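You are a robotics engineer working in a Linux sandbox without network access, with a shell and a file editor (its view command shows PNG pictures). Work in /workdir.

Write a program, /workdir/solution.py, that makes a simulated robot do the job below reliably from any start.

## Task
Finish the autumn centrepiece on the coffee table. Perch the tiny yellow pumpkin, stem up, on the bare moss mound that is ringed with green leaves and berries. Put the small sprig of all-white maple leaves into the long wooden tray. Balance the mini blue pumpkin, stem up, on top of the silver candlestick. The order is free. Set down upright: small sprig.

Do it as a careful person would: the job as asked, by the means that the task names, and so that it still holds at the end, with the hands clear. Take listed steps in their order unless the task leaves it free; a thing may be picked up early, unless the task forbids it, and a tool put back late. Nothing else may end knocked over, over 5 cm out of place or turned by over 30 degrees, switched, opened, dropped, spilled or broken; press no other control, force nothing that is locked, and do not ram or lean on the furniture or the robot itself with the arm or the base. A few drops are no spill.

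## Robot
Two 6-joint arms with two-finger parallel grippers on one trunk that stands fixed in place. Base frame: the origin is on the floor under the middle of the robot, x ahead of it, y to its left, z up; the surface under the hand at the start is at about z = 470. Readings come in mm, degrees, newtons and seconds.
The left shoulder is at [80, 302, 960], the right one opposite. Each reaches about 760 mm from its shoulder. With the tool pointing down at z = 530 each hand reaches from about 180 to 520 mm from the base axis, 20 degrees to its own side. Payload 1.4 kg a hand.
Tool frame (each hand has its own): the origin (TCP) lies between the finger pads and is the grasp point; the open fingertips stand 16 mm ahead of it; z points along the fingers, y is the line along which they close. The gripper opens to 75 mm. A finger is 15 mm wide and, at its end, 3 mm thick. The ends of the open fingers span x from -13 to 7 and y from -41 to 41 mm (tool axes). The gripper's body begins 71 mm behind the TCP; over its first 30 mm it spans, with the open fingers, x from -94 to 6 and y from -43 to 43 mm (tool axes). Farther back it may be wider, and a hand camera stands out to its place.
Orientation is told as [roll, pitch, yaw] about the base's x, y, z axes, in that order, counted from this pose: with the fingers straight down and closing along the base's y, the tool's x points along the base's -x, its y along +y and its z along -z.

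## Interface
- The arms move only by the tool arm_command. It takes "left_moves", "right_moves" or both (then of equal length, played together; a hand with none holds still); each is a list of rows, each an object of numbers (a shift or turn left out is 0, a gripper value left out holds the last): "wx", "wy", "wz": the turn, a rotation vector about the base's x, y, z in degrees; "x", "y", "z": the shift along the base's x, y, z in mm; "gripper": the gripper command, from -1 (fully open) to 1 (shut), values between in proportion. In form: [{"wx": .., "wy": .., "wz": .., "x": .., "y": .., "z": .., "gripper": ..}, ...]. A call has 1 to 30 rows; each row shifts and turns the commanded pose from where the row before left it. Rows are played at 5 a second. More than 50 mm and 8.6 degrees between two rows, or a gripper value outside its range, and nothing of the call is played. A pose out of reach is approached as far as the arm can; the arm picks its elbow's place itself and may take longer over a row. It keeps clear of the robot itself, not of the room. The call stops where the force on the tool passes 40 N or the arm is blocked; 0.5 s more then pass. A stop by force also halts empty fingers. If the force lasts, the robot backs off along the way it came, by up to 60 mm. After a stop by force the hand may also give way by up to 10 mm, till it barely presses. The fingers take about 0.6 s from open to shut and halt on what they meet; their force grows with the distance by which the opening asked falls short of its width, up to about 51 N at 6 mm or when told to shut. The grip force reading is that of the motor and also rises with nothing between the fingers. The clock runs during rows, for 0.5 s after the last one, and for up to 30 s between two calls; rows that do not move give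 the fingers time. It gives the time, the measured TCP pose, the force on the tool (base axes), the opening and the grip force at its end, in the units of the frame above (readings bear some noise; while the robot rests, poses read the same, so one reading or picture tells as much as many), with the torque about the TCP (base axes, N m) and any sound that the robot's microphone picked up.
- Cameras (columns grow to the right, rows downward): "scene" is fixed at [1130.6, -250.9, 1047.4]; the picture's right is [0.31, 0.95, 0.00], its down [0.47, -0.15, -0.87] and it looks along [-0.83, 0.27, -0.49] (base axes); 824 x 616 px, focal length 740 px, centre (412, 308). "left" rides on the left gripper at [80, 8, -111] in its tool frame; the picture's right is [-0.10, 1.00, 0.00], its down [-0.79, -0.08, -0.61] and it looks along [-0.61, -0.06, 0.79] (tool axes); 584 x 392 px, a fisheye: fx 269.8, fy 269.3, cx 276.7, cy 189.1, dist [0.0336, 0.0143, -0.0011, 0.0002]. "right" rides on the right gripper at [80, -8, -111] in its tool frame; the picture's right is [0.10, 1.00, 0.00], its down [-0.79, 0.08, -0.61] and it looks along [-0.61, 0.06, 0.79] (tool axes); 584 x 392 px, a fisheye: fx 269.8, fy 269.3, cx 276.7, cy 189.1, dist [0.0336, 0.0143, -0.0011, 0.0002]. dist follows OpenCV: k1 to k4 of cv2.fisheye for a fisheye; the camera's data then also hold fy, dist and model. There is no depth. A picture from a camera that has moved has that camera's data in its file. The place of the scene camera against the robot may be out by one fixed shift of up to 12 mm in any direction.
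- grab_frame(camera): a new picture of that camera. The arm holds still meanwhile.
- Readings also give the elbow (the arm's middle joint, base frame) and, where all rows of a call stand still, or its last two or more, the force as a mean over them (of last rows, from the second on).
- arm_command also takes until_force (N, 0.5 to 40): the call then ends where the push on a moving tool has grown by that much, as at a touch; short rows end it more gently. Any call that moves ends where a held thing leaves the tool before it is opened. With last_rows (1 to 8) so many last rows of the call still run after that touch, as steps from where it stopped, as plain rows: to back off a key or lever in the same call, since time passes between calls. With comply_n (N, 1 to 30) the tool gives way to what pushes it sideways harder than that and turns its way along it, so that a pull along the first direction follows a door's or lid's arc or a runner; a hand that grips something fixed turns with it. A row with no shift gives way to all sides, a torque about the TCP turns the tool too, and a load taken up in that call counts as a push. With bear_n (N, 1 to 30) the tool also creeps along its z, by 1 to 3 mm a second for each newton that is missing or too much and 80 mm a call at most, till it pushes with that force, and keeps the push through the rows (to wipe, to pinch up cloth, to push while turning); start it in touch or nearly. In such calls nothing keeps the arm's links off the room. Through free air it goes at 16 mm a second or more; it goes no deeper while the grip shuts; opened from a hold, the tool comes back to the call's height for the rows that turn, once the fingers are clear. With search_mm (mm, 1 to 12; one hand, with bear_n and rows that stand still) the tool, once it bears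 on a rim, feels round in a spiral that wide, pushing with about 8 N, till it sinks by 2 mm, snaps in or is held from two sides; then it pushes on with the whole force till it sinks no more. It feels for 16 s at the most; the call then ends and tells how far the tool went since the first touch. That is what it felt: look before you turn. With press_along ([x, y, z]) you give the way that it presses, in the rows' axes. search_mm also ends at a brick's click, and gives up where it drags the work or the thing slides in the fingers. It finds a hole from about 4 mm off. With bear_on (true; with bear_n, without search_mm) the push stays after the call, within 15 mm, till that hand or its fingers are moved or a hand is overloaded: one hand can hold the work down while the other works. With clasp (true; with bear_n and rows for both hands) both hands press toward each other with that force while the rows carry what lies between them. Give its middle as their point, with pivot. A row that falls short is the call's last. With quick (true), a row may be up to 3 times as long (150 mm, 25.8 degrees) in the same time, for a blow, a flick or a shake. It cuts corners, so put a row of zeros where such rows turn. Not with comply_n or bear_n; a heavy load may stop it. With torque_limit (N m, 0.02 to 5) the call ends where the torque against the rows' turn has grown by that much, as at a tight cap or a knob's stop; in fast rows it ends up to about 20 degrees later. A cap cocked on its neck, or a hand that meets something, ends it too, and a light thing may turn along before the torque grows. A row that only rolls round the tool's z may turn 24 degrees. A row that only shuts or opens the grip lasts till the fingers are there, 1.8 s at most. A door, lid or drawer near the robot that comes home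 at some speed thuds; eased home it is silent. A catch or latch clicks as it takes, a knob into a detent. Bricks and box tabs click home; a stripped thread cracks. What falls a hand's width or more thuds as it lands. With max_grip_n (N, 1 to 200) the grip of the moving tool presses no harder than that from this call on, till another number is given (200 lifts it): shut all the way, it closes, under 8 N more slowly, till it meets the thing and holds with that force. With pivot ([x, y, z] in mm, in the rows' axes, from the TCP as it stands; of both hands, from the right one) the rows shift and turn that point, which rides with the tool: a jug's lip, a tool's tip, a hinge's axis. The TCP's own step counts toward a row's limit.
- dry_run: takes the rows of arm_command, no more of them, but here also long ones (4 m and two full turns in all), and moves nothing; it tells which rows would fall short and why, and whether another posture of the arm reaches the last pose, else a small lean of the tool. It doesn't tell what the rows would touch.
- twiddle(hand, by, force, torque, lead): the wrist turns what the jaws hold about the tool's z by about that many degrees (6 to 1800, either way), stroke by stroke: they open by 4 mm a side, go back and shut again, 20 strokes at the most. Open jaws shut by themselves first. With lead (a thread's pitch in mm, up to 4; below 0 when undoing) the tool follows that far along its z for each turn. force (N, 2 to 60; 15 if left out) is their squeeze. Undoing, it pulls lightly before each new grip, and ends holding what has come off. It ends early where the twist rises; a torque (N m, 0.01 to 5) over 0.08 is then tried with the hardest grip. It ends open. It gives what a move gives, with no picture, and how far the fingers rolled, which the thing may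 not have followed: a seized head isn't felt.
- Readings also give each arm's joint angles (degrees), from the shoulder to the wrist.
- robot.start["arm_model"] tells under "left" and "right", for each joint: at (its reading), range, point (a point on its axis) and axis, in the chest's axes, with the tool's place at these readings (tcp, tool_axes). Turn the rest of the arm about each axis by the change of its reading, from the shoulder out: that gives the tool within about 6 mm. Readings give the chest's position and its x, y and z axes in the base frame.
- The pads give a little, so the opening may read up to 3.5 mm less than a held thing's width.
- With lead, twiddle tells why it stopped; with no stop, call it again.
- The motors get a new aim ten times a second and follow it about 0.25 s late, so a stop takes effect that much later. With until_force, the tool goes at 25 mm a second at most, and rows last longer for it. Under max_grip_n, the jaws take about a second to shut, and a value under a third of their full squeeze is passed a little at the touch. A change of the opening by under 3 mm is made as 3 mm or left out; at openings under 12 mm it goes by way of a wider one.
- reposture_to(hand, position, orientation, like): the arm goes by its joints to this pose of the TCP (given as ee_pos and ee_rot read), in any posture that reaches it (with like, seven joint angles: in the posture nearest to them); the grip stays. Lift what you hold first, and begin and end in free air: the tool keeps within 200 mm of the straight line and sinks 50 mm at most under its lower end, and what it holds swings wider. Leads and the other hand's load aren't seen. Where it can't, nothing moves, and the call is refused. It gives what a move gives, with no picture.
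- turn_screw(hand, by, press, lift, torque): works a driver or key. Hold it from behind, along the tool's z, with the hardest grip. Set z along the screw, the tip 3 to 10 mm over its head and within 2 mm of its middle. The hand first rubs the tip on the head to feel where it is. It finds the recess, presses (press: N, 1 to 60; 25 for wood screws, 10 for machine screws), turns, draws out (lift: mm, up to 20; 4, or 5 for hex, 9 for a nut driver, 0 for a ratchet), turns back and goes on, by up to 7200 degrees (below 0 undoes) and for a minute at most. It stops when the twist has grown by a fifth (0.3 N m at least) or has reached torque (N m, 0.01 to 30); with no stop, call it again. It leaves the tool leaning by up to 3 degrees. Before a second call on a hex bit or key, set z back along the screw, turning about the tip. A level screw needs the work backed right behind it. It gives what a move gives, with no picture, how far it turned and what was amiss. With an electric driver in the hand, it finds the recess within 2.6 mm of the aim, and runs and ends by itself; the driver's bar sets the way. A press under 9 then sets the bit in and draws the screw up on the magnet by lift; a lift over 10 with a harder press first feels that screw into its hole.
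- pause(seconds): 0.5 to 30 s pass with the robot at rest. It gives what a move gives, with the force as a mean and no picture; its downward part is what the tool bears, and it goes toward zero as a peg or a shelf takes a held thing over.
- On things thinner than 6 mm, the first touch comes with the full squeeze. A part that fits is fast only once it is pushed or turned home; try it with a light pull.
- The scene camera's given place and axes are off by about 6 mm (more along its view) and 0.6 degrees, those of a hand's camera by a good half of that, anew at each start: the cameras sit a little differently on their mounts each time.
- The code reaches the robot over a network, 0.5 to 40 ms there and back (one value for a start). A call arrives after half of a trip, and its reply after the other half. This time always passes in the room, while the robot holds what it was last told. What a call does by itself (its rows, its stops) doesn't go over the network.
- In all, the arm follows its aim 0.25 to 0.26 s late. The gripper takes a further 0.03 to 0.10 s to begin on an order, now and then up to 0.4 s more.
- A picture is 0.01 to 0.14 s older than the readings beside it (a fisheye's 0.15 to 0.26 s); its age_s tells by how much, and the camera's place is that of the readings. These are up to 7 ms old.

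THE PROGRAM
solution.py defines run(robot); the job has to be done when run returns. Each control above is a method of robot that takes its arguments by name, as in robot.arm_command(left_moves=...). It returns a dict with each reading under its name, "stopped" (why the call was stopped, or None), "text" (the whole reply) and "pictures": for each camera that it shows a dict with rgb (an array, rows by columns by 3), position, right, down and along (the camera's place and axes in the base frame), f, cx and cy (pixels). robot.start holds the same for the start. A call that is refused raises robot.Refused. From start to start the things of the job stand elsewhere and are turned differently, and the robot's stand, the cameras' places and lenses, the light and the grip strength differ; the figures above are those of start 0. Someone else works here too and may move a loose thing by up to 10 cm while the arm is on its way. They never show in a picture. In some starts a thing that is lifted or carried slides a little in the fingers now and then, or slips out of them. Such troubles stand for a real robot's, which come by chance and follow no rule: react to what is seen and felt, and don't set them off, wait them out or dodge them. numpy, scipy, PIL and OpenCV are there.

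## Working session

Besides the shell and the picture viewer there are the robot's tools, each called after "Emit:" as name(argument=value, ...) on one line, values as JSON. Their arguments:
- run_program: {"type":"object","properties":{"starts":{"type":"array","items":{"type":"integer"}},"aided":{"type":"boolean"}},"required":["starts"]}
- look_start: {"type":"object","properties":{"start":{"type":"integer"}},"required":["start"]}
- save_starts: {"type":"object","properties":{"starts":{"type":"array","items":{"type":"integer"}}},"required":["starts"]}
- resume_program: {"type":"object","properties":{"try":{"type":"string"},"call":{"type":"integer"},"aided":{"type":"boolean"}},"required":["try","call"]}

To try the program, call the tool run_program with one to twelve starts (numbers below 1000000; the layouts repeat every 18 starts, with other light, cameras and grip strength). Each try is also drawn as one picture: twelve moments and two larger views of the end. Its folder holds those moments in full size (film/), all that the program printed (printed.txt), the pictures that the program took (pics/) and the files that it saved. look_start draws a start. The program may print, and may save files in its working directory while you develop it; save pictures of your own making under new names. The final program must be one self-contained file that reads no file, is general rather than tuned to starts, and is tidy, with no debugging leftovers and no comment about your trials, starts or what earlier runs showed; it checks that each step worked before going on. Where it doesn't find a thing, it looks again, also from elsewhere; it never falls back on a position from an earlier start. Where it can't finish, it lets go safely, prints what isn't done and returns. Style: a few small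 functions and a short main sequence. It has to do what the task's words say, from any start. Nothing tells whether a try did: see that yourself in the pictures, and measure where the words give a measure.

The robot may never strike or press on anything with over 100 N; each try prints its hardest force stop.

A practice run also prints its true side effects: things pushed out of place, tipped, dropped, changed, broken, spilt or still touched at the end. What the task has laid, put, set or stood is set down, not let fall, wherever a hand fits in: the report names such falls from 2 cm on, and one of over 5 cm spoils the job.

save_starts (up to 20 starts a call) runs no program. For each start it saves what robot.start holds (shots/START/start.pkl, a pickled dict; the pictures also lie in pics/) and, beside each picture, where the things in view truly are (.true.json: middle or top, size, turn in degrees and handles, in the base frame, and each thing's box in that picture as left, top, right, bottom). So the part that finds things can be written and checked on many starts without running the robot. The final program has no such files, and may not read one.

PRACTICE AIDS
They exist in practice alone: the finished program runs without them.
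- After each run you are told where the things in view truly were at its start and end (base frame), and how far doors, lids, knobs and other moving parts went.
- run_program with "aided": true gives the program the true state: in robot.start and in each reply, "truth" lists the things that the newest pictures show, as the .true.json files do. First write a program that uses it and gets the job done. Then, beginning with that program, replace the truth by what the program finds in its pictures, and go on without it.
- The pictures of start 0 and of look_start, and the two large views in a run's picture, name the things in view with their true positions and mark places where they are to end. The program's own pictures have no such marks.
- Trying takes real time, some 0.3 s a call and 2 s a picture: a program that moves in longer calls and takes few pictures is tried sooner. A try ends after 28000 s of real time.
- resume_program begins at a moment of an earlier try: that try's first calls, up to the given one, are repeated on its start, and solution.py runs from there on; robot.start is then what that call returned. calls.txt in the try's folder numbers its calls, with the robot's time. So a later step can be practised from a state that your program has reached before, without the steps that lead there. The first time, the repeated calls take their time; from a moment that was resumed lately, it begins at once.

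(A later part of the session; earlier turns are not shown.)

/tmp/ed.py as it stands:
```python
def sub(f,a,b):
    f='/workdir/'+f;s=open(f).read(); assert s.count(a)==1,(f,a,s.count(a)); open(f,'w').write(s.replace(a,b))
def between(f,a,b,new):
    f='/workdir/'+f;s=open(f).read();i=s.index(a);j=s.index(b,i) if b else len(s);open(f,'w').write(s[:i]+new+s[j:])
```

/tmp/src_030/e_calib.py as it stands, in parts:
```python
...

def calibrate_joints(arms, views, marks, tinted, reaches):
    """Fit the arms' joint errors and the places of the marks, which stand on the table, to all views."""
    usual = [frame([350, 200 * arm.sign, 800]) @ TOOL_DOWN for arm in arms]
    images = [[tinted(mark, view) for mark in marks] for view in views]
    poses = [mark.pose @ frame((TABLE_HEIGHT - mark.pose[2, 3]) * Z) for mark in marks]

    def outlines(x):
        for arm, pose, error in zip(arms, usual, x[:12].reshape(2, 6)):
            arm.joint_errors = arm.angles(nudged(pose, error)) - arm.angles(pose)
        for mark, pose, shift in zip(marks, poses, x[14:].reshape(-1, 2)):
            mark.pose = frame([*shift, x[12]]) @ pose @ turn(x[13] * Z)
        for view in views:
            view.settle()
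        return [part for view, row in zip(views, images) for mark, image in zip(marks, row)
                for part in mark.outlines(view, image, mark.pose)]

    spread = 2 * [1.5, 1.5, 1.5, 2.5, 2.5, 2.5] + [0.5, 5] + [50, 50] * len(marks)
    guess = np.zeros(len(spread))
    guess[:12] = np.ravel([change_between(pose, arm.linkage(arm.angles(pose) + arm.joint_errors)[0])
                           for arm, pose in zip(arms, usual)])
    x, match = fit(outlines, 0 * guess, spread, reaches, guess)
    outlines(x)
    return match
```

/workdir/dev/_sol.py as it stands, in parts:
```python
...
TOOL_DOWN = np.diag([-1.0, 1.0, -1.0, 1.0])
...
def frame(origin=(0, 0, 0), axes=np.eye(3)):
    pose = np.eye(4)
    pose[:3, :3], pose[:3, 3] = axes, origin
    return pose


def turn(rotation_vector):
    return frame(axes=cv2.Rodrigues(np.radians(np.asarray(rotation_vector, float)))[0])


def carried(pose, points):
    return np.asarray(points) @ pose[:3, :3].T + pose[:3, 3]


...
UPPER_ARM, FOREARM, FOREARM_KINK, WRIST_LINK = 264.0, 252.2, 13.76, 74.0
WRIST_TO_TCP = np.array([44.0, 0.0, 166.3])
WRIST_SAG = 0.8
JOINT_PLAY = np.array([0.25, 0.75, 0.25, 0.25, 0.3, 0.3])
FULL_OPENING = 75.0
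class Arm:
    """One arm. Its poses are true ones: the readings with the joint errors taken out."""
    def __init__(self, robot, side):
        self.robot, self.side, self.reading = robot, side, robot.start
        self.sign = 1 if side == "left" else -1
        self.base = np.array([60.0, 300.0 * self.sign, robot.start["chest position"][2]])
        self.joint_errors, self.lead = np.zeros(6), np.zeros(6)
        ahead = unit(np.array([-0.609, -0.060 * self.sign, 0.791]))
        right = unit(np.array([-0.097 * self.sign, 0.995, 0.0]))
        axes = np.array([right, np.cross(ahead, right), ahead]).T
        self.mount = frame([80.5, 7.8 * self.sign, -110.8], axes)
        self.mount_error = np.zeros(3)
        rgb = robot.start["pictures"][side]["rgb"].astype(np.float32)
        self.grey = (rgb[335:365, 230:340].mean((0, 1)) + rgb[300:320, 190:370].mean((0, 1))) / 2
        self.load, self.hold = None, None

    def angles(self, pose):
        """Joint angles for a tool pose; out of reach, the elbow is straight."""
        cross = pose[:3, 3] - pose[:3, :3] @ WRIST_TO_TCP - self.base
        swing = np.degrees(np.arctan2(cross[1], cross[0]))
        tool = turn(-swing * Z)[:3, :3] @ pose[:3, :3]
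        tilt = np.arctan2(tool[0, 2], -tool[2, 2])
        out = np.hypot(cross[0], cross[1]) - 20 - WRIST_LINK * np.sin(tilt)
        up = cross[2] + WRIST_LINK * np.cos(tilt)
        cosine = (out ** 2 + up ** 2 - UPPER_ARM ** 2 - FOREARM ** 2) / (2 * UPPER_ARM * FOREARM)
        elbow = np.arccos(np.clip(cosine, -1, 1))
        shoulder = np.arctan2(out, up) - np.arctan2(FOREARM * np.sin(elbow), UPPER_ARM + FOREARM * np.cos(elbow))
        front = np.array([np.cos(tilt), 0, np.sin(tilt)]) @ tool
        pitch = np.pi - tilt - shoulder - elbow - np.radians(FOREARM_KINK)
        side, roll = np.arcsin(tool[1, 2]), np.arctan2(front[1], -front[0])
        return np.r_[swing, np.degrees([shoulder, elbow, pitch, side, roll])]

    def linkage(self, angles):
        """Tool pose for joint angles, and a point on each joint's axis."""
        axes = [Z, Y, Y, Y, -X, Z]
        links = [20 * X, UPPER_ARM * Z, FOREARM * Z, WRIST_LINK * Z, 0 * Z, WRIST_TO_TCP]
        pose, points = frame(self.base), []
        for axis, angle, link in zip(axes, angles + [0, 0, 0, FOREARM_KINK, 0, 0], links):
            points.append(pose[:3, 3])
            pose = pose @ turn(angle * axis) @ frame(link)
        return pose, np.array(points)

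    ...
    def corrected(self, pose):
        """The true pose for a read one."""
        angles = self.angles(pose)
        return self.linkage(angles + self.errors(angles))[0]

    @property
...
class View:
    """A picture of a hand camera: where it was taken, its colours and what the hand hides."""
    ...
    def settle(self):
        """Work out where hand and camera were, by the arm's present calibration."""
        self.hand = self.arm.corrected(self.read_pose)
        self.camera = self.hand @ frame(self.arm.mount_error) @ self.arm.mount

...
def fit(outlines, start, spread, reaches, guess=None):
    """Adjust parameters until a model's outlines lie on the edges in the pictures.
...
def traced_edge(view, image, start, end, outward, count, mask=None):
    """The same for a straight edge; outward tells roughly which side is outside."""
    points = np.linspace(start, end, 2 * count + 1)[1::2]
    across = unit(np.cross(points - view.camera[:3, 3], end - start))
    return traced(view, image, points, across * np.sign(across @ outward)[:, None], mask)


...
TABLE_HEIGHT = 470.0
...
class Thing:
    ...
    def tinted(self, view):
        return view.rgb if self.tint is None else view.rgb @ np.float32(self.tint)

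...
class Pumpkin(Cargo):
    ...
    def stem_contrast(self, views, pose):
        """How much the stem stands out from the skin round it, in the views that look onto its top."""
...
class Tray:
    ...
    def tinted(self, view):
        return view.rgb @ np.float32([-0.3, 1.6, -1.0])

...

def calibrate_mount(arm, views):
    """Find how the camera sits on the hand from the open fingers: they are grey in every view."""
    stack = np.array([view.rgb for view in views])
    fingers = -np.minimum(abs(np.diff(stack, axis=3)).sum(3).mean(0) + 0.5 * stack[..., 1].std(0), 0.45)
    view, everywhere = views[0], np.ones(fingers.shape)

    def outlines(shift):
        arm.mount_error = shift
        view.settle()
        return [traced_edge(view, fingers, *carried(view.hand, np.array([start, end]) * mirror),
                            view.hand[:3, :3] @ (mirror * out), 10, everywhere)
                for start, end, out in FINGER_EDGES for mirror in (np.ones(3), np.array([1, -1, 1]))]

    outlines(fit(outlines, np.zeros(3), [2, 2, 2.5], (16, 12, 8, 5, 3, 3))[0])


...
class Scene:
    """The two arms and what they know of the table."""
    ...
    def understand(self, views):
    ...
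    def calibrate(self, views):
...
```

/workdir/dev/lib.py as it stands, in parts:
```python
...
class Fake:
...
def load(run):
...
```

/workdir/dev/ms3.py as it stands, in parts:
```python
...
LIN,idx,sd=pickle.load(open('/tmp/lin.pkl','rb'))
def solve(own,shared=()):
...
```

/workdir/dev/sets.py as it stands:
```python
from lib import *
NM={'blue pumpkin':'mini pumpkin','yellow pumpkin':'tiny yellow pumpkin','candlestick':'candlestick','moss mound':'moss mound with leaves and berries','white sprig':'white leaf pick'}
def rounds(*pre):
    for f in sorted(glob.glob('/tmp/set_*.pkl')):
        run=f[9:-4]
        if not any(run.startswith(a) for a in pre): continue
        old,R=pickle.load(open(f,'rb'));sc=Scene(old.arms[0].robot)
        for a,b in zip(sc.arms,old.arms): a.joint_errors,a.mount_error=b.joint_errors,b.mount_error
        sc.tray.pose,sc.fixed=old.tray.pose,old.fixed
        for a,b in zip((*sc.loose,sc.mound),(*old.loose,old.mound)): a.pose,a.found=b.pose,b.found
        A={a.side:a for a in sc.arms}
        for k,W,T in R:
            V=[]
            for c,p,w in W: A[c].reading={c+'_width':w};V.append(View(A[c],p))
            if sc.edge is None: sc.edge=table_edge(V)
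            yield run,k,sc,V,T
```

```bash
cd /workdir/dev; cat > ms5.py <<'E'
from ms3 import *
sd[idx['bs']]=20;sd[idx['tcp']]=20
base=['off','mt','mr']
solve(base+['tcp'],['sag','back'])
for sh in ([],['sag'],['back'],['bt'],['sag','back'],['sag','bt'],['sag','back','bt'],['sag','back','bt','mr'],['sag','back','bt','link']): solve(base+['bs'],sh)
for o in (['bt'],['sag'],['back'],['gain'],['link']): solve(base+['bs']+o,['sag','back','bt'])
sd[idx['off']]=[1,1,1,3,3,3]
xs,l0=solve(base+['bs'],['sag','back','bt'])
np.set_printoptions(precision=1)
for lay in range(18):
    for side in('left','right'):
        K=[k for k,l in enumerate(LIN) if int(l[0].split('start')[1])%18==lay and l[1]==side]
        print(lay,side[0],len(K),xs[K].mean(0)[[0,1,2,3,4,5,12,13,14]],'sd',xs[K].std(0)[[0,1,2,3,4,5,12,13,14]])
print(xs.std(0));print(np.corrcoef(xs[:,[0,1,2,3,4,5,12,13,14]].T))
E
python ms5.py
```

```text
['off', 'mt', 'mr', 'tcp'] ['sag', 'back'] ev 125.9 med chi2 6.0 layout0 left 17.6 [ 0.15  0.12  0.39  6.02 -0.06 -0.08 -0.04 -0.06 -0.02  0.05] [ 0.06  0.22  0.67  5.61 -0.2  -0.06 -0.08 -0.15 -0.06 -0.05]
['off', 'mt', 'mr', 'bs'] [] ev 135.2 med chi2 8.5 layout0 left 9.9
['off', 'mt', 'mr', 'bs'] ['sag'] ev 100.4 med chi2 3.8 layout0 left 6.6 [0.04 0.25 0.6  5.05] [-0.01  0.43  0.73  4.62]
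['off', 'mt', 'mr', 'bs'] ['back'] ev 115.6 med chi2 5.7 layout0 left 5.8 [-0.14 -0.18 -0.22 -0.07 -0.12 -0.03] [-0.17 -0.21 -0.29 -0.13 -0.16 -0.05]
['off', 'mt', 'mr', 'bs'] ['bt'] ev 113.9 med chi2 5.5 layout0 left 4.4 [ 0.26 -0.61] [-0.33 -0.59]
['off', 'mt', 'mr', 'bs'] ['sag', 'back'] ev 94.9 med chi2 2.8 layout0 left 5.6 [ 0.08  0.31  0.39  5.83 -0.05 -0.11 -0.03 -0.02  0.03  0.05] [-0.01  0.22  0.86  3.45 -0.1  -0.07 -0.13 -0.15 -0.08  0.01]
['off', 'mt', 'mr', 'bs'] ['sag', 'bt'] ev 90.3 med chi2 2.6 layout0 left 3.1 [ 0.02  0.05  0.75  3.29  0.15 -0.63] [-0.05  0.26  0.83  3.03 -0.19 -0.53]
['off', 'mt', 'mr', 'bs'] ['sag', 'back', 'bt'] ev 87.4 med chi2 2.1 layout0 left 2.8 [ 0.04  0.05  0.7   2.41 -0.09  0.01  0.01  0.04 -0.02 -0.01  0.11 -0.71] [-0.04  0.14  0.93  0.63 -0.13 -0.   -0.06 -0.04 -0.1  -0.04 -0.11 -0.59]
['off', 'mt', 'mr', 'bs'] ['sag', 'back', 'bt', 'mr'] ev 87.3 med chi2 2.1 layout0 left 2.9 [ 0.05  0.03  0.69  3.07 -0.08  0.01  0.01  0.03 -0.01  0.    0.11 -0.66 -0.13 -0.05  0.25] [-0.04  0.14  0.93  0.19 -0.13 -0.01 -0.06 -0.03 -0.11 -0.05 -0.11 -0.62  0.09  0.01  0.06]
['off', 'mt', 'mr', 'bs'] ['sag', 'back', 'bt', 'link'] ev 87.2 med chi2 2.0 layout0 left 2.9 [ 0.1  -0.17  0.65  2.24 -0.09  0.03  0.01  0.03 -0.02 -0.01  0.14 -0.72 -3.11 -0.46 -0.97] [-0.04  0.25  0.92  0.69 -0.12 -0.01 -0.05 -0.03 -0.1  -0.03 -0.1  -0.57 -0.67  2.47  1.41]
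['off', 'mt', 'mr', 'bs', 'bt'] ['sag', 'back', 'bt'] ev 93.2 med chi2 1.5 layout0 left 1.8 [ 0.04  0.06  0.68  2.35 -0.09 -0.01  0.    0.05 -0.02 -0.01  0.09 -0.73] [-0.05  0.18  0.91  0.66 -0.13 -0.   -0.05 -0.04 -0.1  -0.04 -0.13 -0.57]
['off', 'mt', 'mr', 'bs', 'sag'] ['sag', 'back', 'bt'] ev 96.7 med chi2 1.9 layout0 left 2.3 [ 0.04  0.06  0.71  2.4  -0.09  0.01  0.01  0.04 -0.02 -0.01  0.11 -0.71] [-0.04  0.13  0.93  0.52 -0.13  0.   -0.06 -0.05 -0.11 -0.04 -0.12 -0.59]
['off', 'mt', 'mr', 'bs', 'back'] ['sag', 'back', 'bt'] ev 108.5 med chi2 1.6 layout0 left 2.2 [ 0.06 -0.02  0.7   2.25 -0.1  -0.03 -0.03  0.04 -0.02 -0.02  0.12 -0.73] [-0.03  0.14  0.92  0.61 -0.12 -0.01 -0.06 -0.04 -0.1  -0.04 -0.11 -0.59]
['off', 'mt', 'mr', 'bs', 'gain'] ['sag', 'back', 'bt'] ev 110.2 med chi2 1.7 layout0 left 2.1 [ 0.03  0.15  0.36  1.8  -0.1   0.    0.01  0.05 -0.03 -0.02  0.09 -0.72] [-0.01  0.1   1.39 -1.17 -0.14 -0.   -0.06 -0.05 -0.12 -0.05 -0.1  -0.63]
['off', 'mt', 'mr', 'bs', 'link'] ['sag', 'back', 'bt'] ev 89.8 med chi2 1.8 layout0 left 2.7 [ 0.05 -0.04  0.69  2.27 -0.09  0.02  0.01  0.03 -0.02 -0.01  0.13 -0.72] [-0.05  0.19  0.97  0.6  -0.13 -0.01 -0.06 -0.05 -0.11 -0.04 -0.11 -0.57]
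['off', 'mt', 'mr', 'bs'] ['sag', 'back', 'bt'] ev 82.0 med chi2 2.1 layout0 left 2.8 [ 0.06  0.01  0.7   2.44 -0.09  0.01  0.01  0.04 -0.02 -0.    0.11 -0.71] [-0.05  0.23  0.89  0.61 -0.13 -0.01 -0.04 -0.02 -0.1  -0.04 -0.11 -0.6 ]
0 l 5 [ 0.1  0.2  0.2  4.7 -0.4  2.6 22.5  1.4 -4.1] sd [0.1 0.2 0.2 0.4 0.1 0.3 0.8 0.6 1.3]
0 r 5 [-1.1  0.6  0.3  1.1  4.6  2.   9.7 -7.1 -1. ] sd [0.1 0.2 0.2 0.3 0.1 0.2 0.6 0.6 1.3]
1 l 5 [ 0.1  0.2 -0.3 -2.  -1.   1.3 -8.4  0.6  0.7] sd [0.1 0.1 0.2 0.1 0.  0.3 0.5 0.3 0.7]
1 r 5 [ 0.3  0.   0.4 -0.4 -0.9 -2.5  2.7  4.3 -2.2] sd [0.  0.2 0.3 0.3 0.  0.1 1.4 0.8 0.7]
2 l 4 [ 0.5  0.1 -0.5 -0.8 -2.  -0.9 -5.6  3.5 -0.9] sd [0.  0.2 0.1 0.1 0.  0.1 0.3 0.3 1. ]
2 r 4 [-0.3 -0.2  0.9 -0.   1.2 -1.1  6.2 -0.6 -3. ] sd [0.  0.1 0.2 0.2 0.  0.2 0.7 0.6 0.8]
3 l 4 [-0.1  0.1 -0.3 -0.9  0.2 -1.  -5.5  0.7 -0.9] sd [0.  0.1 0.  0.1 0.  0.  0.3 0.5 0.5]
3 r 4 [-0.   0.2 -0.2  2.6 -0.1  0.7 10.1  3.8 -5.2] sd [0.  0.2 0.1 0.2 0.  0.2 1.1 0.6 1.4]
4 l 4 [ 0.3 -0.3  0.4 -0.5 -1.4  0.3  0.   1.6 -1.5] sd [0.1 0.2 0.2 0.2 0.1 0.2 0.8 0.7 1.3]
4 r 4 [ 0.1 -0.2  0.5 -2.1 -0.4  0.8 -4.   1.8 -1.7] sd [0.1 0.2 0.2 0.1 0.1 0.1 1.  0.8 0.8]
5 l 4 [-0.   0.4  0.5  2.2 -0.6 -2.5 15.   3.8  0.2] sd [0.  0.2 0.1 0.2 0.1 0.2 0.4 0.4 1.1]
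5 r 4 [-0.  -0.2  1.1 -1.9 -0.1 -0.3 -0.2  0.4  1.4] sd [0.1 0.2 0.1 0.2 0.  0.3 0.7 0.8 1.5]
6 l 4 [  0.7   0.2  -0.8  -2.   -2.   -0.5 -12.5   0.5   1.3] sd [0.  0.2 0.1 0.1 0.  0.1 0.6 0.3 0.8]
6 r 4 [-0.9 -0.5  0.1 -0.4  3.4  1.  -0.5 -4.4 -4.9] sd [0.1 0.1 0.2 0.2 0.1 0.1 1.7 1.1 0.9]
7 l 4 [-0.2  0.   0.4 -1.3  0.8 -2.9 -2.   0.8  2. ] sd [0.  0.1 0.2 0.2 0.  0.1 0.1 0.1 0.6]
7 r 4 [ 0.  -0.2 -0.1 -2.3 -0.2  2.4 -9.2 -0.4 -3.1] sd [0.  0.2 0.4 0.3 0.  0.1 1.8 1.  0.5]
8 l 1 [ 0.5  0.5 -0.7  0.6 -2.2  0.6 -3.5  3.1 -2.1] sd [0. 0. 0. 0. 0. 0. 0. 0. 0.]
8 r 1 [-0.4  0.6  0.1 -3.4  0.9  1.5 -8.9  0.3  3.5] sd [0. 0. 0. 0. 0. 0. 0. 0. 0.]
9 l 3 [ 0.2  0.1 -0.1 -2.7 -0.9  0.8 -8.9  1.4  1. ] sd [0.1 0.1 0.  0.2 0.2 0.1 0.5 0.1 1. ]
9 r 3 [-0.3 -0.1  0.2 -0.2  0.7 -2.5  0.8  2.8 -3.5] sd [0.  0.  0.2 0.3 0.  0.1 0.1 0.9 0.7]
10 l 3 [-0.5 -0.  -0.8  2.6  1.4  1.2  5.5 -2.3 -4.5] sd [0.  0.  0.1 0.  0.1 0.2 0.2 0.1 0.3]
10 r 3 [ 0.3 -0.6  0.   0.2 -1.6 -2.3  0.7  5.1 -7.4] sd [0.1 0.1 0.1 0.1 0.  0.2 0.3 0.6 0.5]
11 l 2 [ 0.7  0.6  0.  -1.1 -2.3 -1.5 -1.9  4.   2.6] sd [0.  0.2 0.1 0.  0.  0.  0.3 0.1 0.9]
11 r 2 [ 0.   0.3 -0.2  0.4 -0.6 -2.6  3.3  3.1 -2.6] sd [0.  0.1 0.  0.2 0.  0.2 0.  0.3 2.4]
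12 l 3 [-0.5 -0.5 -0.3  4.4  1.2  1.4 13.  -2.9 -7.7] sd [0.1 0.2 0.2 0.1 0.  0.1 0.4 0.3 0.9]
12 r 3 [-0.1 -0.1  0.5 -1.   0.1  0.7  0.5  0.6 -2.4] sd [0.  0.1 0.1 0.1 0.  0.  0.8 0.5 1. ]
13 l 3 [ 0.4 -0.4  0.3 -0.6 -1.8  1.7 -1.5  1.5 -3.1] sd [0.1 0.2 0.1 0.1 0.1 0.1 0.7 0.4 0.9]
13 r 3 [ 0.3 -0.2  0.2  0.9 -1.3 -2.6  7.   5.5 -4.9] sd [0.  0.1 0.1 0.  0.1 0.1 0.7 0.7 0.8]
14 l 2 [ 0.4  0.1  0.6 -2.  -0.9  0.7 -4.7  0.3  2.7] sd [0.  0.1 0.  0.1 0.  0.1 0.3 0.4 0.6]
14 r 2 [-0.2 -0.1  0.1 -0.3  1.2 -1.2  1.5 -0.7 -1.5] sd [0.  0.1 0.  0.1 0.  0.  0.8 0.3 0.7]
15 l 3 [ 0.2  0.1 -0.4 -0.9 -0.6  0.6 -6.1  0.5 -0.8] sd [0.  0.1 0.1 0.2 0.  0.2 0.5 0.9 0.8]
15 r 3 [-0.   0.   0.1  3.4  0.7  1.4 15.8 -2.8 -5.3] sd [0.  0.2 0.2 0.2 0.  0.1 0.8 0.6 1.2]
16 l 3 [-0.2 -0.2  0.1  1.2  0.1 -0.8  4.4  1.4 -3. ] sd [0.1 0.3 0.1 0.3 0.1 0.1 0.7 0.7 1.8]
16 r 3 [-0.5  0.6  0.2 -0.5  1.5 -1.3  3.2  0.3  0.4] sd [0.  0.1 0.  0.1 0.1 0.1 0.3 0.2 0.7]
17 l 3 [-0.4  0.   0.5  0.9  0.9  3.2  7.8 -3.2 -0.8] sd [0.1 0.1 0.2 0.4 0.  0.2 0.8 0.8 1.3]
17 r 3 [-0.5  0.6  0.4 -1.3  0.9  3.8  0.9 -0.9  1. ] sd [0.  0.1 0.1 0.1 0.  0.2 1.  0.1 0.6]
[0.4 0.3 0.5 1.9 1.5 1.8 0.5 0.3 0.3 0.2 0.1 0.2 8.2 2.9 2.8]
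[[ 1.  -0.1 -0.2 -0.3 -1.  -0.3 -0.3  0.7  0.2]
 [-0.1  1.  -0.1  0.   0.1  0.1  0.1 -0.   0.6]
 [-0.2 -0.1  1.  -0.1  0.2 -0.1  0.3 -0.   0.1]
 [-0.3  0.  -0.1  1.   0.2  0.1  0.9 -0.1 -0.6]
 [-1.   0.1  0.2  0.2  1.   0.3  0.3 -0.8 -0.1]
 [-0.3  0.1 -0.1  0.1  0.3  1.   0.1 -0.6 -0.1]
 [-0.3  0.1  0.3  0.9  0.3  0.1  1.  -0.1 -0.4]
 [ 0.7 -0.  -0.  -0.1 -0.8 -0.6 -0.1  1.   0. ]
 [ 0.2  0.6  0.1 -0.6 -0.1 -0.1 -0.4  0.   1. ]]
```

```bash
cd /workdir/dev; cat > ms6.py <<'E'
from ms3 import *
sd[idx['bs']]=12;sd[idx['tcp']]=5;sd[idx['off']]=[.5,.4,.5,2,2,2]
for own in (['off','bs'],['off','bs','mr'],['off','bs','mt','mr'],['off','bs','tcp'],['off','bs','tcp','mr']):
    for sh in (['sag'],['sag','bt'],['sag','back','bt']): xs,l0=solve(own,sh)
    print(xs.std(0))
xs,l0=solve(['off','bs'],['sag','bt'])
np.set_printoptions(precision=1)
for side in(0,1):
    x=xs[side::2];A=np.c_[x[:,:6],np.ones(len(x))];c=np.linalg.lstsq(A,x[:,6:9],rcond=None)[0];print(c.T,(x[:,6:9]-A@c).std(0))
from lib import *
D=pickle.load(open('/tmp/ms.pkl','rb'))
for a in (D[0][1],D[1][1]):
  for p in ([350,200,800],[350,300,600],[400,100,550]):
    pose=frame(np.multiply(p,[1,a.sign,1]))@TOOL_DOWN;q=a.angles(pose);print(a.side,p,'\n',-np.array([(a.linkage(q+d)[0]-pose)[:3,3] for d in np.eye(6)]).T)
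E
python ms6.py
```

```text
['off', 'bs'] ['sag'] ev 97.5 med chi2 6.1 layout0 left 10.7 [-0.04  0.35  0.81  2.52] [-0.12  0.62  0.88  2.44]
['off', 'bs'] ['sag', 'bt'] ev 79.5 med chi2 3.9 layout0 left 4.3 [ 0.03  0.03  0.81  2.64  0.1  -0.73] [-0.07  0.34  0.87  2.67 -0.12 -0.6 ]
['off', 'bs'] ['sag', 'back', 'bt'] ev 75.7 med chi2 3.2 layout0 left 4.7 [ 0.06  0.02  0.7   2.26 -0.09  0.01  0.02  0.05 -0.02 -0.01  0.12 -0.74] [-0.04  0.25  0.86  1.02 -0.13 -0.01 -0.03 -0.02 -0.1  -0.03 -0.09 -0.58]
[0.39 0.13 0.38 1.92 1.51 1.82 8.16 2.88 2.07]
['off', 'bs', 'mr'] ['sag'] ev 89.3 med chi2 4.1 layout0 left 7.0 [0.02 0.28 0.6  5.18] [-0.09  0.57  0.73  4.76]
['off', 'bs', 'mr'] ['sag', 'bt'] ev 78.6 med chi2 2.9 layout0 left 3.4 [ 0.03  0.06  0.75  3.45  0.13 -0.63] [-0.09  0.36  0.84  3.18 -0.18 -0.54]
['off', 'bs', 'mr'] ['sag', 'back', 'bt'] ev 75.6 med chi2 2.4 layout0 left 3.7 [ 0.06  0.01  0.7   2.64 -0.08  0.01  0.01  0.04 -0.01 -0.    0.1  -0.71] [-0.04  0.27  0.85  0.7  -0.13 -0.01 -0.02 -0.   -0.1  -0.04 -0.1  -0.62]
[0.39 0.12 0.32 1.89 1.52 1.79 8.13 2.87 1.99 0.23 0.13 0.2 ]
['off', 'bs', 'mt', 'mr'] ['sag'] ev 89.9 med chi2 4.0 layout0 left 6.6 [0.02 0.28 0.6  5.07] [-0.09  0.56  0.74  4.73]
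['off', 'bs', 'mt', 'mr'] ['sag', 'bt'] ev 79.3 med chi2 2.7 layout0 left 3.0 [ 0.03  0.06  0.74  3.32  0.14 -0.63] [-0.09  0.36  0.84  3.11 -0.18 -0.53]
['off', 'bs', 'mt', 'mr'] ['sag', 'back', 'bt'] ev 76.2 med chi2 2.2 layout0 left 2.9 [ 0.06  0.01  0.7   2.42 -0.08  0.01  0.01  0.04 -0.02 -0.    0.11 -0.71] [-0.04  0.27  0.85  0.58 -0.13 -0.01 -0.02  0.   -0.1  -0.04 -0.1  -0.62]
[0.39 0.12 0.31 1.89 1.52 1.78 8.13 2.91 1.98 0.47 0.33 0.34 0.24 0.13 0.17]
['off', 'bs', 'tcp'] ['sag'] ev 103.7 med chi2 5.7 layout0 left 10.2 [-0.03  0.33  0.72  1.48] [-0.12  0.61  0.93  2.07]
['off', 'bs', 'tcp'] ['sag', 'bt'] ev 86.3 med chi2 3.6 layout0 left 3.6 [ 0.04  0.03  0.73  2.07  0.12 -0.72] [-0.07  0.34  0.88  2.53 -0.12 -0.59]
['off', 'bs', 'tcp'] ['sag', 'back', 'bt'] ev 82.6 med chi2 2.8 layout0 left 3.7 [ 0.06  0.01  0.66  1.58 -0.09  0.01  0.02  0.06 -0.03 -0.02  0.15 -0.72] [-0.05  0.25  0.87  0.93 -0.13 -0.01 -0.04 -0.02 -0.1  -0.04 -0.09 -0.58]
[0.39 0.13 0.38 1.93 1.51 1.83 8.16 2.99 2.28 0.83 0.9  1.31]
['off', 'bs', 'tcp', 'mr'] ['sag'] ev 95.1 med chi2 3.9 layout0 left 6.5 [0.02 0.27 0.59 4.81] [-0.09  0.56  0.81  4.83]
['off', 'bs', 'tcp', 'mr'] ['sag', 'bt'] ev 84.6 med chi2 2.6 layout0 left 2.7 [ 0.03  0.06  0.69  2.79  0.16 -0.62] [-0.09  0.37  0.85  3.04 -0.19 -0.53]
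['off', 'bs', 'tcp', 'mr'] ['sag', 'back', 'bt'] ev 81.6 med chi2 2.1 layout0 left 2.6 [ 0.06 -0.    0.67  1.68 -0.09  0.01  0.01  0.05 -0.03 -0.01  0.12 -0.72] [-0.05  0.27  0.85  0.38 -0.13 -0.01 -0.02  0.   -0.1  -0.04 -0.1  -0.62]
[0.39 0.13 0.31 1.9  1.52 1.76 8.17 3.06 2.24 1.02 1.15 1.35 0.25 0.16 0.13]
['off', 'bs'] ['sag', 'bt'] ev 79.5 med chi2 3.9 layout0 left 4.3 [ 0.03  0.03  0.81  2.64  0.1  -0.73] [-0.07  0.34  0.87  2.67 -0.12 -0.6 ]
[[-1.6  2.5  7.6  4.  -0.5  0.1 -0.2]
 [-3.5  0.9  1.2  0.2 -2.4 -0.6 -0.4]
 [ 1.6  4.6  1.9 -0.8  0.7 -0.1 -1.9]] [0.9 0.8 0.6]
[[ 0.2  2.8  6.1  3.9 -0.  -0.   3.3]
 [-7.2  1.3 -0.7  0.1 -3.4 -0.5  1.9]
 [ 2.8  5.   2.6 -1.   0.7 -0.  -3.8]] [0.9 1.  1. ]
left [350, 200, 800] 
 [[-1.7  2.7  6.6  4.  -0.8 -0. ]
 [-5.1 -0.8 -2.  -1.2 -2.8 -0.8]
 [-0.   5.   2.7 -0.8  0.2 -0. ]]
left [350, 300, 600] 
 [[ 0.   6.3  8.4  4.2  0.  -0. ]
 [-5.1 -0.  -0.  -0.  -2.9 -0.8]
 [-0.   4.7  0.5 -0.8 -0.  -0. ]]
left [400, 100, 550] 
 [[-3.4  6.4  6.9  3.7 -1.3 -0. ]
 [-6.  -3.3 -3.6 -1.9 -2.6 -0.8]
 [ 0.   6.5  1.9 -0.7  0.3  0. ]]
right [350, 200, 800] 
 [[ 1.8  2.7  6.6  4.   0.8 -0. ]
 [-5.   0.8  2.   1.2 -2.8 -0.8]
 [-0.   5.   2.7 -0.8 -0.2 -0. ]]
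right [350, 300, 600] 
 [[ 0.   6.3  8.4  4.2  0.  -0. ]
 [-5.1 -0.  -0.  -0.  -2.9 -0.8]
 [-0.   4.7  0.5 -0.8 -0.  -0. ]]
right [400, 100, 550] 
 [[ 3.5  6.4  6.9  3.7  1.3 -0. ]
 [-5.9  3.3  3.6  1.9 -2.6 -0.8]
 [ 0.   6.5  1.9 -0.7 -0.4  0. ]]
```

```bash
cd /workdir; cp -r src /tmp/src_032; cat /tmp/ed.py; PYTHONPATH=/tmp python - <<'E'
from ed import *
sub('b_arm',"""        self.joint_errors, self.lead = np.zeros(6), np.zeros(6)
""","""        self.joint_errors, self.base_error, self.lead = np.zeros(6), np.zeros(3), np.zeros(6)
""")
sub('b_arm',"cross = pose[:3, 3] - pose[:3, :3] @ WRIST_TO_TCP - self.base\n","cross = pose[:3, 3] - pose[:3, :3] @ WRIST_TO_TCP - self.base - self.base_error\n")
sub('b_arm',"pose, points = frame(self.base), []","pose, points = frame(self.base + self.base_error), []")
sub('b_arm',"""        angles = self.angles(pose)
        return self.linkage(angles + self.errors(angles))[0]
""","""        angles = self.angles(frame(self.base_error) @ pose)
        return self.linkage(angles + self.errors(angles))[0]

    def assume(self, joint_errors, miss):
        \"\"\"Take on joint errors, and that error of the base with which the resting hand is off by no more than miss.\"\"\"
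        rest = frame(np.multiply(RESTING, [1, self.sign, 1])) @ TOOL_DOWN
        self.joint_errors, self.base_error = joint_errors, np.zeros(3)
        self.base_error = miss - (self.corrected(rest) - rest)[:3, 3]
""")
sub('b_arm',"WRIST_SAG = 0.8\n","WRIST_SAG, RESTING = 0.8, (350, 300, 800)\n")
between('e_calib',"def calibrate_joints","    return match\n",'''def calibrate_joints(arms, views, marks, tinted, reaches):
    """Fit the arms' errors and the places of the marks, which stand on the table, to all views."""
    images = [[tinted(mark, view) for mark in marks] for view in views]
    poses = [mark.pose @ frame((TABLE_HEIGHT - mark.pose[2, 3]) * Z) for mark in marks]

    def outlines(x):
        for arm, errors in zip(arms, x[:18].reshape(2, 9)):
            arm.assume(errors[:6], errors[6:])
        for mark, pose, shift in zip(marks, poses, x[20:].reshape(-1, 2)):
            mark.pose = frame([*shift, x[18]]) @ pose @ turn(x[19] * Z)
        for view in views:
            view.settle()
        return [part for view, row in zip(views, images) for mark, image in zip(marks, row)
                for part in mark.outlines(view, image, mark.pose)]

    spread = 2 * ARM_SPREAD + [0.5, 5] + [50, 50] * len(marks)
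    guess = np.zeros(len(spread))
    guess[:18] = np.ravel([[*arm.joint_errors, *arm.miss] for arm in arms])
    x, match = fit(outlines, 0 * guess, spread, reaches, guess)
    outlines(x)
''')
E
tail -32 src/e_calib.py
```

```text
def sub(f,a,b):
    f='/workdir/'+f;s=open(f).read(); assert s.count(a)==1,(f,a,s.count(a)); open(f,'w').write(s.replace(a,b))
def between(f,a,b,new):
    f='/workdir/'+f;s=open(f).read();i=s.index(a);j=s.index(b,i) if b else len(s);open(f,'w').write(s[:i]+new+s[j:])
    shown = np.vstack([view.value(view.rgb, pixels)[view.value(view.free, pixels) > 0] for view, pixels in floors])
    if len(shown) > 200:
        arm.grey *= (np.median(shown, axis=0) / tray.FLOOR_COLOUR) ** 0.6
        for view in views:
            view.develop()


def calibrate_joints(arms, views, marks, tinted, reaches):
    """Fit the arms' joint errors and the places of the marks, which stand on the table, to all views."""
    usual = [frame([350, 200 * arm.sign, 800]) @ TOOL_DOWN for arm in arms]
    images = [[tinted(mark, view) for mark in marks] for view in views]
    poses = [mark.pose @ frame((TABLE_HEIGHT - mark.pose[2, 3]) * Z) for mark in marks]

    def outlines(x):
        for arm, pose, error in zip(arms, usual, x[:12].reshape(2, 6)):
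            arm.joint_errors = arm.angles(nudged(pose, error)) - arm.angles(pose)
        for mark, pose, shift in zip(marks, poses, x[14:].reshape(-1, 2)):
            mark.pose = frame([*shift, x[12]]) @ pose @ turn(x[13] * Z)
        for view in views:
            view.settle()
        return [part for view, row in zip(views, images) for mark, image in zip(marks, row)
                for part in mark.outlines(view, image, mark.pose)]

    spread = 2 * [1.5, 1.5, 1.5, 2.5, 2.5, 2.5] + [0.5, 5] + [50, 50] * len(marks)
    guess = np.zeros(len(spread))
    guess[:12] = np.ravel([change_between(pose, arm.linkage(arm.angles(pose) + arm.joint_errors)[0])
                           for arm, pose in zip(arms, usual)])
    x, match = fit(outlines, 0 * guess, spread, reaches, guess)
    outlines(x)
    return match

Traceback (most recent call last):
  File "<stdin>", line 2, in <module>
  File "/tmp/ed.py", line 2, in sub
    f='/workdir/'+f;s=open(f).read(); assert s.count(a)==1,(f,a,s.count(a)); open(f,'w').write(s.replace(a,b))
                      ~~~~^^^
FileNotFoundError: [Errno 2] No such file or directory: '/workdir/b_arm'
```

```bash
cd /workdir; PYTHONPATH=/tmp python - <<'E'
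from ed import *
B='src/b_arm.py'
sub(B,"""        self.joint_errors, self.lead = np.zeros(6), np.zeros(6)
""","""        self.joint_errors, self.lead = np.zeros(6), np.zeros(6)
        self.miss, self.base_error = np.zeros(3), np.zeros(3)
""")
sub(B,"cross = pose[:3, 3] - pose[:3, :3] @ WRIST_TO_TCP - self.base\n","cross = pose[:3, 3] - pose[:3, :3] @ WRIST_TO_TCP - self.base - self.base_error\n")
sub(B,"pose, points = frame(self.base), []","pose, points = frame(self.base + self.base_error), []")
sub(B,"""        angles = self.angles(pose)
        return self.linkage(angles + self.errors(angles))[0]
""","""        angles = self.angles(frame(self.base_error) @ pose)
        return self.linkage(angles + self.errors(angles))[0]

    def assume(self, joint_errors, miss):
        \"\"\"Take on joint errors, and the error of the base that leaves the resting hand off by just miss.\"\"\"
        rest = frame(np.multiply(RESTING, [1, self.sign, 1])) @ TOOL_DOWN
        self.joint_errors, self.miss, self.base_error = joint_errors, miss, np.zeros(3)
        self.base_error = miss - (self.corrected(rest) - rest)[:3, 3]
""")
sub(B,"WRIST_SAG = 0.8\n","WRIST_SAG, RESTING = 0.8, (350, 300, 800)\n")
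between('src/e_calib.py',"def calibrate_joints","    return match\n",'''def calibrate_joints(arms, views, marks, tinted, reaches):
    """Fit the arms' errors and the places of the marks, which stand on the table, to all views."""
    images = [[tinted(mark, view) for mark in marks] for view in views]
    poses = [mark.pose @ frame((TABLE_HEIGHT - mark.pose[2, 3]) * Z) for mark in marks]

    def outlines(x):
        for arm, errors in zip(arms, x[:18].reshape(2, 9)):
            arm.assume(errors[:6], errors[6:])
        for mark, pose, shift in zip(marks, poses, x[20:].reshape(-1, 2)):
            mark.pose = frame([*shift, x[18]]) @ pose @ turn(x[19] * Z)
        for view in views:
            view.settle()
        return [part for view, row in zip(views, images) for mark, image in zip(marks, row)
                for part in mark.outlines(view, image, mark.pose)]

    spread = 2 * ARM_SPREAD + [0.5, 5] + [50, 50] * len(marks)
    guess = np.zeros(len(spread))
    guess[:18] = np.ravel([[*arm.joint_errors, *arm.miss] for arm in arms])
    x, match = fit(outlines, 0 * guess, spread, reaches, guess)
    outlines(x)
''')
sub('src/e_calib.py',"\n\n\ndef calibrate_mount","""
# how large the errors of an arm's six joints and its miss at rest may be
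ARM_SPREAD = [0.3, 0.2, 0.3, 2.5, 2.5, 2.5, 1.0, 1.0, 1.0]


def calibrate_mount""")
E
cd dev; cat > t_nc.py <<'E'
from sets import *
import _sol
# t_nc.py PART 'python settings' [step]
part=int(sys.argv[1]);exec(sys.argv[2],vars(_sol));step=int(sys.argv[3]) if len(sys.argv)>3 else 1
F=sorted(glob.glob('/tmp/pv_*.pkl'),key=lambda f:int(f.split('start')[1][:-4])%18)[::step]
for f in F[part::2]:
    out,me,je,est,tr,T,st,P=pickle.load(open(f,'rb'));sc=Scene(Fake(st));A={a.side:a for a in sc.arms};V=[View(A[c],p) for c,p in P]
    ms=[];cj=calibrate_joints
    _sol.calibrate_joints=lambda *a:(ms.append(cj(*a)),ms[-1])[1]
    t=time.process_time()
    try: sc.understand(V)
    except Trouble as e: print(f[8:-4],e);continue
    t=time.process_time()-t
    tm=T[NM['moss mound']];tr['moss mound']=frame([tm['centre'][0]+6,tm['centre'][1]-8,tm['foot_top_z'][0]+1])
    s=f[8:-4].ljust(16)+'%2d m%.2f'%(int(f.split('start')[1][:-4])%18,ms[-1])
    for m in(sc.tray,sc.yellow,sc.blue,sc.candlestick,sc.mound):
        if getattr(m,'tipped',0): s+=' TIP'
        s+=' |%3.0f%4.0f%3.0f'%tuple((m.pose-tr[m.name])[:3,3])
    print(s,'%.0fs'%t,'stem %.2f %.2f'%tuple(t.stem_contrast(V,t.pose) for t in (sc.yellow,sc.blue)),*[np.r_[a.joint_errors,a.miss] for a in sc.arms][:1],flush=True)
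E
export OMP_NUM_THREADS=1 OPENBLAS_NUM_THREADS=1; python -c "import lib"; (python t_nc.py 0 '' 3 > /tmp/a.txt 2>&1 & python t_nc.py 1 '' 3 > /tmp/b.txt 2>&1; wait); cat /tmp/a.txt /tmp/b.txt | sort -k2 -n
```

```text
010_start0       0 m0.88 | -6  -2  0 | -7  -1  1 | -5  -3 -0 | -3  -5  0 | -6   1 -1 15s stem 0.68 1.16 [ 0.1  0.5  0.4  4.7 -0.4  2.8 -0.5  2.  -0.5]
033_start300006  0 m0.87 | -7  -2  0 | -9  -2  1 | -7  -3  0 | -4  -5  1 | -6   1 -2 16s stem 0.46 1.16 [ 0.1  0.4  0.5  4.7 -0.2  2.7 -0.   2.4 -1.7]
012_start1       1 m0.86 | -4   1  0 | -5   2  1 | -3  -0 -1 | -3  -1  0 | -3   2 -2 15s stem 0.58 1.27 [ 0.3  0.4 -0.  -2.3 -1.2  1.3  0.9  2.  -0.4]
028_start2035    1 m0.85 | -7   0 -0 | -7   1  1 | -6  -0 -1 | -5  -1  0 | -6   3 -2 15s stem 0.67 1.30 [ 0.1  0.2  0.4 -2.6 -0.8  1.   0.5  2.3 -0. ]
019_start110     2 m0.85 | -5   0  0 | -5   1  0 | -4  -1  0 | -3  -2  0 | -3   1 -3 14s stem 0.55 1.18 [ 0.3  0.3  0.3 -1.5 -1.8 -0.9  0.2  0.6 -1.4]
010_start3       3 m0.86 | -4  -2 -0 | -6  -1  1 | -5  -1  0 | -4  -1 -0 | -4  -1 -1 15s stem 0.47 1.30 [-0.3  0.4  0.9 -2.4  0.2 -1.1 -0.   0.3  0.2]
016_start76      4 m0.85 | -6  -2 -0 | -4   1 -0 | -4  -1 -0 | -4  -2  0 | -2   0 -4 14s stem 0.65 1.22 [ 0.3  0.2  0.4 -0.6 -1.4  0.4  0.4  0.3 -0.3]
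018_start112     4 m0.86 | -6  -3  0 | -4   1 -0 | -5  -2  0 | -5  -4  0 | -3  -1 -4 14s stem 0.55 1.28 [ 0.   0.3  0.4 -0.8 -1.2 -0.   0.   1.  -0.1]
031_start107015  5 m0.80 | -4   2 -1 | -4  -0 -1 | -4  -2  1 | -2  -4  1 | -2   3 -4 15s stem 0.60 1.36 [ 0.1  0.4  0.9  2.2 -0.5 -2.3  0.4  2.4 -0.5]
012_start6       6 m0.86 | -4   1  0 | -3   1  1 | -3   0 -1 | -3  -1  0 | -3   2 -3 15s stem 0.57 1.18 [ 0.7  0.4 -0.4 -2.5 -2.  -0.6 -0.   0.8 -0.2]
016_start79      7 m0.86 | -5   0 -1 | -5   1 -0 | -4  -1 -0 | -2  -3 -1 | -4   3 -4 14s stem 0.55 1.28 [-0.2  0.3  1.1 -2.1  0.9 -2.9  0.3  1.6  1.2]
029_start2041    7 m0.85 | -6  -2 -0 | -5   1 -0 | -5  -1  0 | -4  -3 -1 | -5   1 -4 14s stem 0.59 1.35 [-0.3  0.1  1.  -1.7  1.1 -2.9 -0.2  2.2  0.1]
015_start63      9 m0.85 | -6   1 -0 | -7  -0 -0 | -5  -1 -1 | -3  -2  0 | -4   3 -6 14s stem 0.48 1.17 [ 0.5  0.2  0.5 -3.1 -1.   0.5  0.7  0.6  0.7]
022_start118    10 m0.89 | -5  -0  0 | -5  -1  0 | -4  -0  1 | -4  -0  0 | -4   1 -3 16s stem 0.58 1.18 [-0.5  0.3  0.2  1.4  1.5  1.3  0.1  1.   0.6]
015_start65     11 m0.78 | -6   1 -0 | -5   4  1 | -6   3  0 | -5   1 -0 | -5   3 -2 15s stem 0.67 1.36 [ 0.3  0.4  0.6 -1.2 -2.3 -1.6  0.5  2.9  0.4]
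016_start84     12 m0.80 | -3   1 -0 | -3   1 -0 | -3  -1 -0 | -1  -0 -1 | -1   2 -2 15s stem 0.59 1.30 [-0.3  0.4  0.2  3.   1.   1.5 -0.3 -0.1  1.2]
015_start67     13 m0.86 | -6   1  0 | -7   2  1 | -6  -2  1 | -6  -2  0 | -4   3 -3 15s stem 0.60 1.22 [ 0.3  0.   0.7 -1.4 -1.8  1.8  0.8  1.6  1. ]
014_start15     15 m0.86 | -5  -1 -0 | -4  -2  0 | -5  -2 -1 | -5  -2 -0 | -3   2 -2 14s stem 0.69 1.36 [ 0.1  0.3  0.3 -1.6 -0.6  0.7  0.3  2.1  0.1]
015_start70     16 m0.82 | -6   0  0 | -7   2  2 | -6   1 -0 | -5   0  1 | -6   2 -2 15s stem 0.56 1.22 [-0.2  0.3  0.7  0.5  0.  -0.6 -0.2  2.1  0.5]
014_start17     17 m0.80 | -7  -1 -0 | -8   1  2 | -7   1  1 | -5  -0  0 | -6   1 -3 15s stem 0.58 1.28 [-0.5  0.5  0.8  0.5  0.9  3.8 -0.6  2.3  0.8]
```

```bash
cd /workdir/dev; cat > t_trayfit.py <<'E'
from sets import *
import _sol
part=int(sys.argv[1])
F=sorted(glob.glob('/tmp/pv_*.pkl'),key=lambda f:int(f.split('start')[1][:-4])%18)[::5]
for f in F[part::2]:
    out,me,je,est,tr,T,st,P=pickle.load(open(f,'rb'));sc=Scene(Fake(st));A={a.side:a for a in sc.arms};V=[View(A[c],p) for c,p in P]
    sc.calibrate(V);marks=[sc.yellow,sc.blue,sc.candlestick]
    ims=[[m.tinted(v) for m in (sc.tray,*marks)] for v in V];poses=[m.pose.copy() for m in marks];tp=sc.tray.pose.copy()
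    def tray(view,image,pose,d):
        eye=carried(np.linalg.inv(pose),view.camera[:3,3]);parts=[];H=sc.tray.HALF
        for out,along,count in[(X,Y,36),(-X,Y,36),(Y,X,12),(-Y,X,12)]:
            facing=(eye-out*H)@out>0
            mid=out*H+(d[0]*out if facing else (42+d[1])*Z+d[2]*out)+out*abs(out[1])*d[3]
            ends=carried(pose,[mid-along*H,mid+along*H]);parts.append(traced_edge(view,image,*ends,pose[:3,:3]@(out+(-Z if facing else Z)),count))
        return parts
    def ol(x):
        for a,e in zip(sc.arms,x[:18].reshape(2,9)): a.assume(e[:6],e[6:])
        sag=x[30:33]
        for a in sc.arms: a.errors=lambda q,a=a:Arm.errors(a,q)+[0,0,sag[2]*np.sin(np.radians(q[1:3].sum()))-sag[2]*.7,sag[0]*np.sin(np.radians(q[1:4].sum()+FOREARM_KINK)),sag[1]*np.sin(np.radians(q[4])),0]
        for v in V: v.settle()
        pp=[frame([*s,0])@frame([*p[:2,3],470]) for s,p in zip(x[18:26].reshape(4,2),[tp,*poses])]
        ol.pp=pp
        return [p for v,im in zip(V,ims) for p in tray(v,im[0],pp[0],x[26:30])+[q for m,i,ps in zip(marks,im[1:],pp[1:]) for q in m.outlines(v,i,ps)]]
    sp=2*ARM_SPREAD+[50]*8+[5]*4+[2]*3;g=np.zeros(33);g[:18]=np.ravel([[*a.joint_errors,*a.miss] for a in sc.arms])
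    x,m=fit(ol,0*g,sp,(7,5,3,3,3),g);ol(x)
    print(f[8:-4].ljust(16),'%.2f'%m,'foot out, rim up, rim out, end out',x[26:30],'sag',x[30:],'err',*[(p-tr[k.name])[:2,3] for p,k in zip(ol.pp,[sc.tray,*marks])],flush=True)
E
export OMP_NUM_THREADS=1 OPENBLAS_NUM_THREADS=1; (python t_trayfit.py 0 > /tmp/a.txt 2>&1 & python t_trayfit.py 1 > /tmp/b.txt 2>&1; wait); cat /tmp/a.txt /tmp/b.txt
```

```text
010_start0       0.92 foot out, rim up, rim out, end out [ 0.1  0.5 -1.8  2.1] sag [ 0.8 -1.2  0.9] err [-1.7 -3.3] [-1.4 -2.2] [-1.  -3.5] [ 0.3 -4.8]
012_start2       0.90 foot out, rim up, rim out, end out [-1.  -2.   0.3  0.8] sag [ 0.7 -1.3  1.1] err [-6.3  1.1] [-5.5  0.5] [-4.5  0.4] [-2.7  1.1]
012_start4       0.89 foot out, rim up, rim out, end out [ 0.2 -1.  -1.2  2.3] sag [ 0.9 -1.6  0.9] err [ 3.9 -2.4] [4.5 0.5] [ 4.6 -1.6] [ 4.4 -2.7]
016_start79      0.71 foot out, rim up, rim out, end out [ 0.2 -4.  -1.4  6.4] sag [ 0.8 -1.1 -0.2] err [ 9.2 -0.6] [7.9 1.8] [ 8.6 -1.2] [14.8 -4.2]
014_start10      0.91 foot out, rim up, rim out, end out [ 0.9 -1.5 -1.5  1.8] sag [ 0.5 -1.5  0.2] err [-2.3  0.1] [-3.3 -0.7] [-2.4 -0.8] [-1.6 -0.6]
015_start68      0.80 foot out, rim up, rim out, end out [ 0.4 -4.7 -1.1  3.7] sag [ 0.7 -1.2 -0.1] err [-4.7 -1.9] [-3.6 -2. ] [-5.5 -2.7] [-4.5 -2.7]
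019_start109     0.91 foot out, rim up, rim out, end out [-0.5 -0.3 -2.6  3.1] sag [ 0.6 -1.2  0.5] err [-4.2  0.3] [-3.5  0.4] [-3.3 -0.2] [-2.2 -0.2]
010_start3       0.89 foot out, rim up, rim out, end out [ 0.4 -1.3 -0.6  2.1] sag [ 0.8 -0.7  0.3] err [-2.4 -1.5] [-3.4 -1.1] [-2.5 -1.2] [-2.6 -1.2]
029_start2039    0.72 foot out, rim up, rim out, end out [-3.5 -6.4 -4.6  9.5] sag [ 1.3 -2.2  0.4] err [14.6 -2.1] [ 9.9 -1.3] [10.6 -2.4] [13.7 -4.7]
012_start9       0.89 foot out, rim up, rim out, end out [-0.5 -1.  -2.5  1. ] sag [ 0.6 -0.7  0.6] err [-8.6 -0.3] [-7.2 -1. ] [-5.3 -1.2] [-4.3 -0.8]
016_start84      0.69 foot out, rim up, rim out, end out [-1.7 -3.2 -3.   7.9] sag [ 1.  -1.3  0. ] err [15.8  0.7] [9.5 2.4] [10.9 -1.2] [15.3 -2.6]
027_start2032    0.91 foot out, rim up, rim out, end out [-0.9 -2.5 -0.9  2.6] sag [ 0.9 -1.6  1. ] err [-5.9  0.7] [-5.5  2.1] [-4.7  0.9] [-3.7 -0. ]
```

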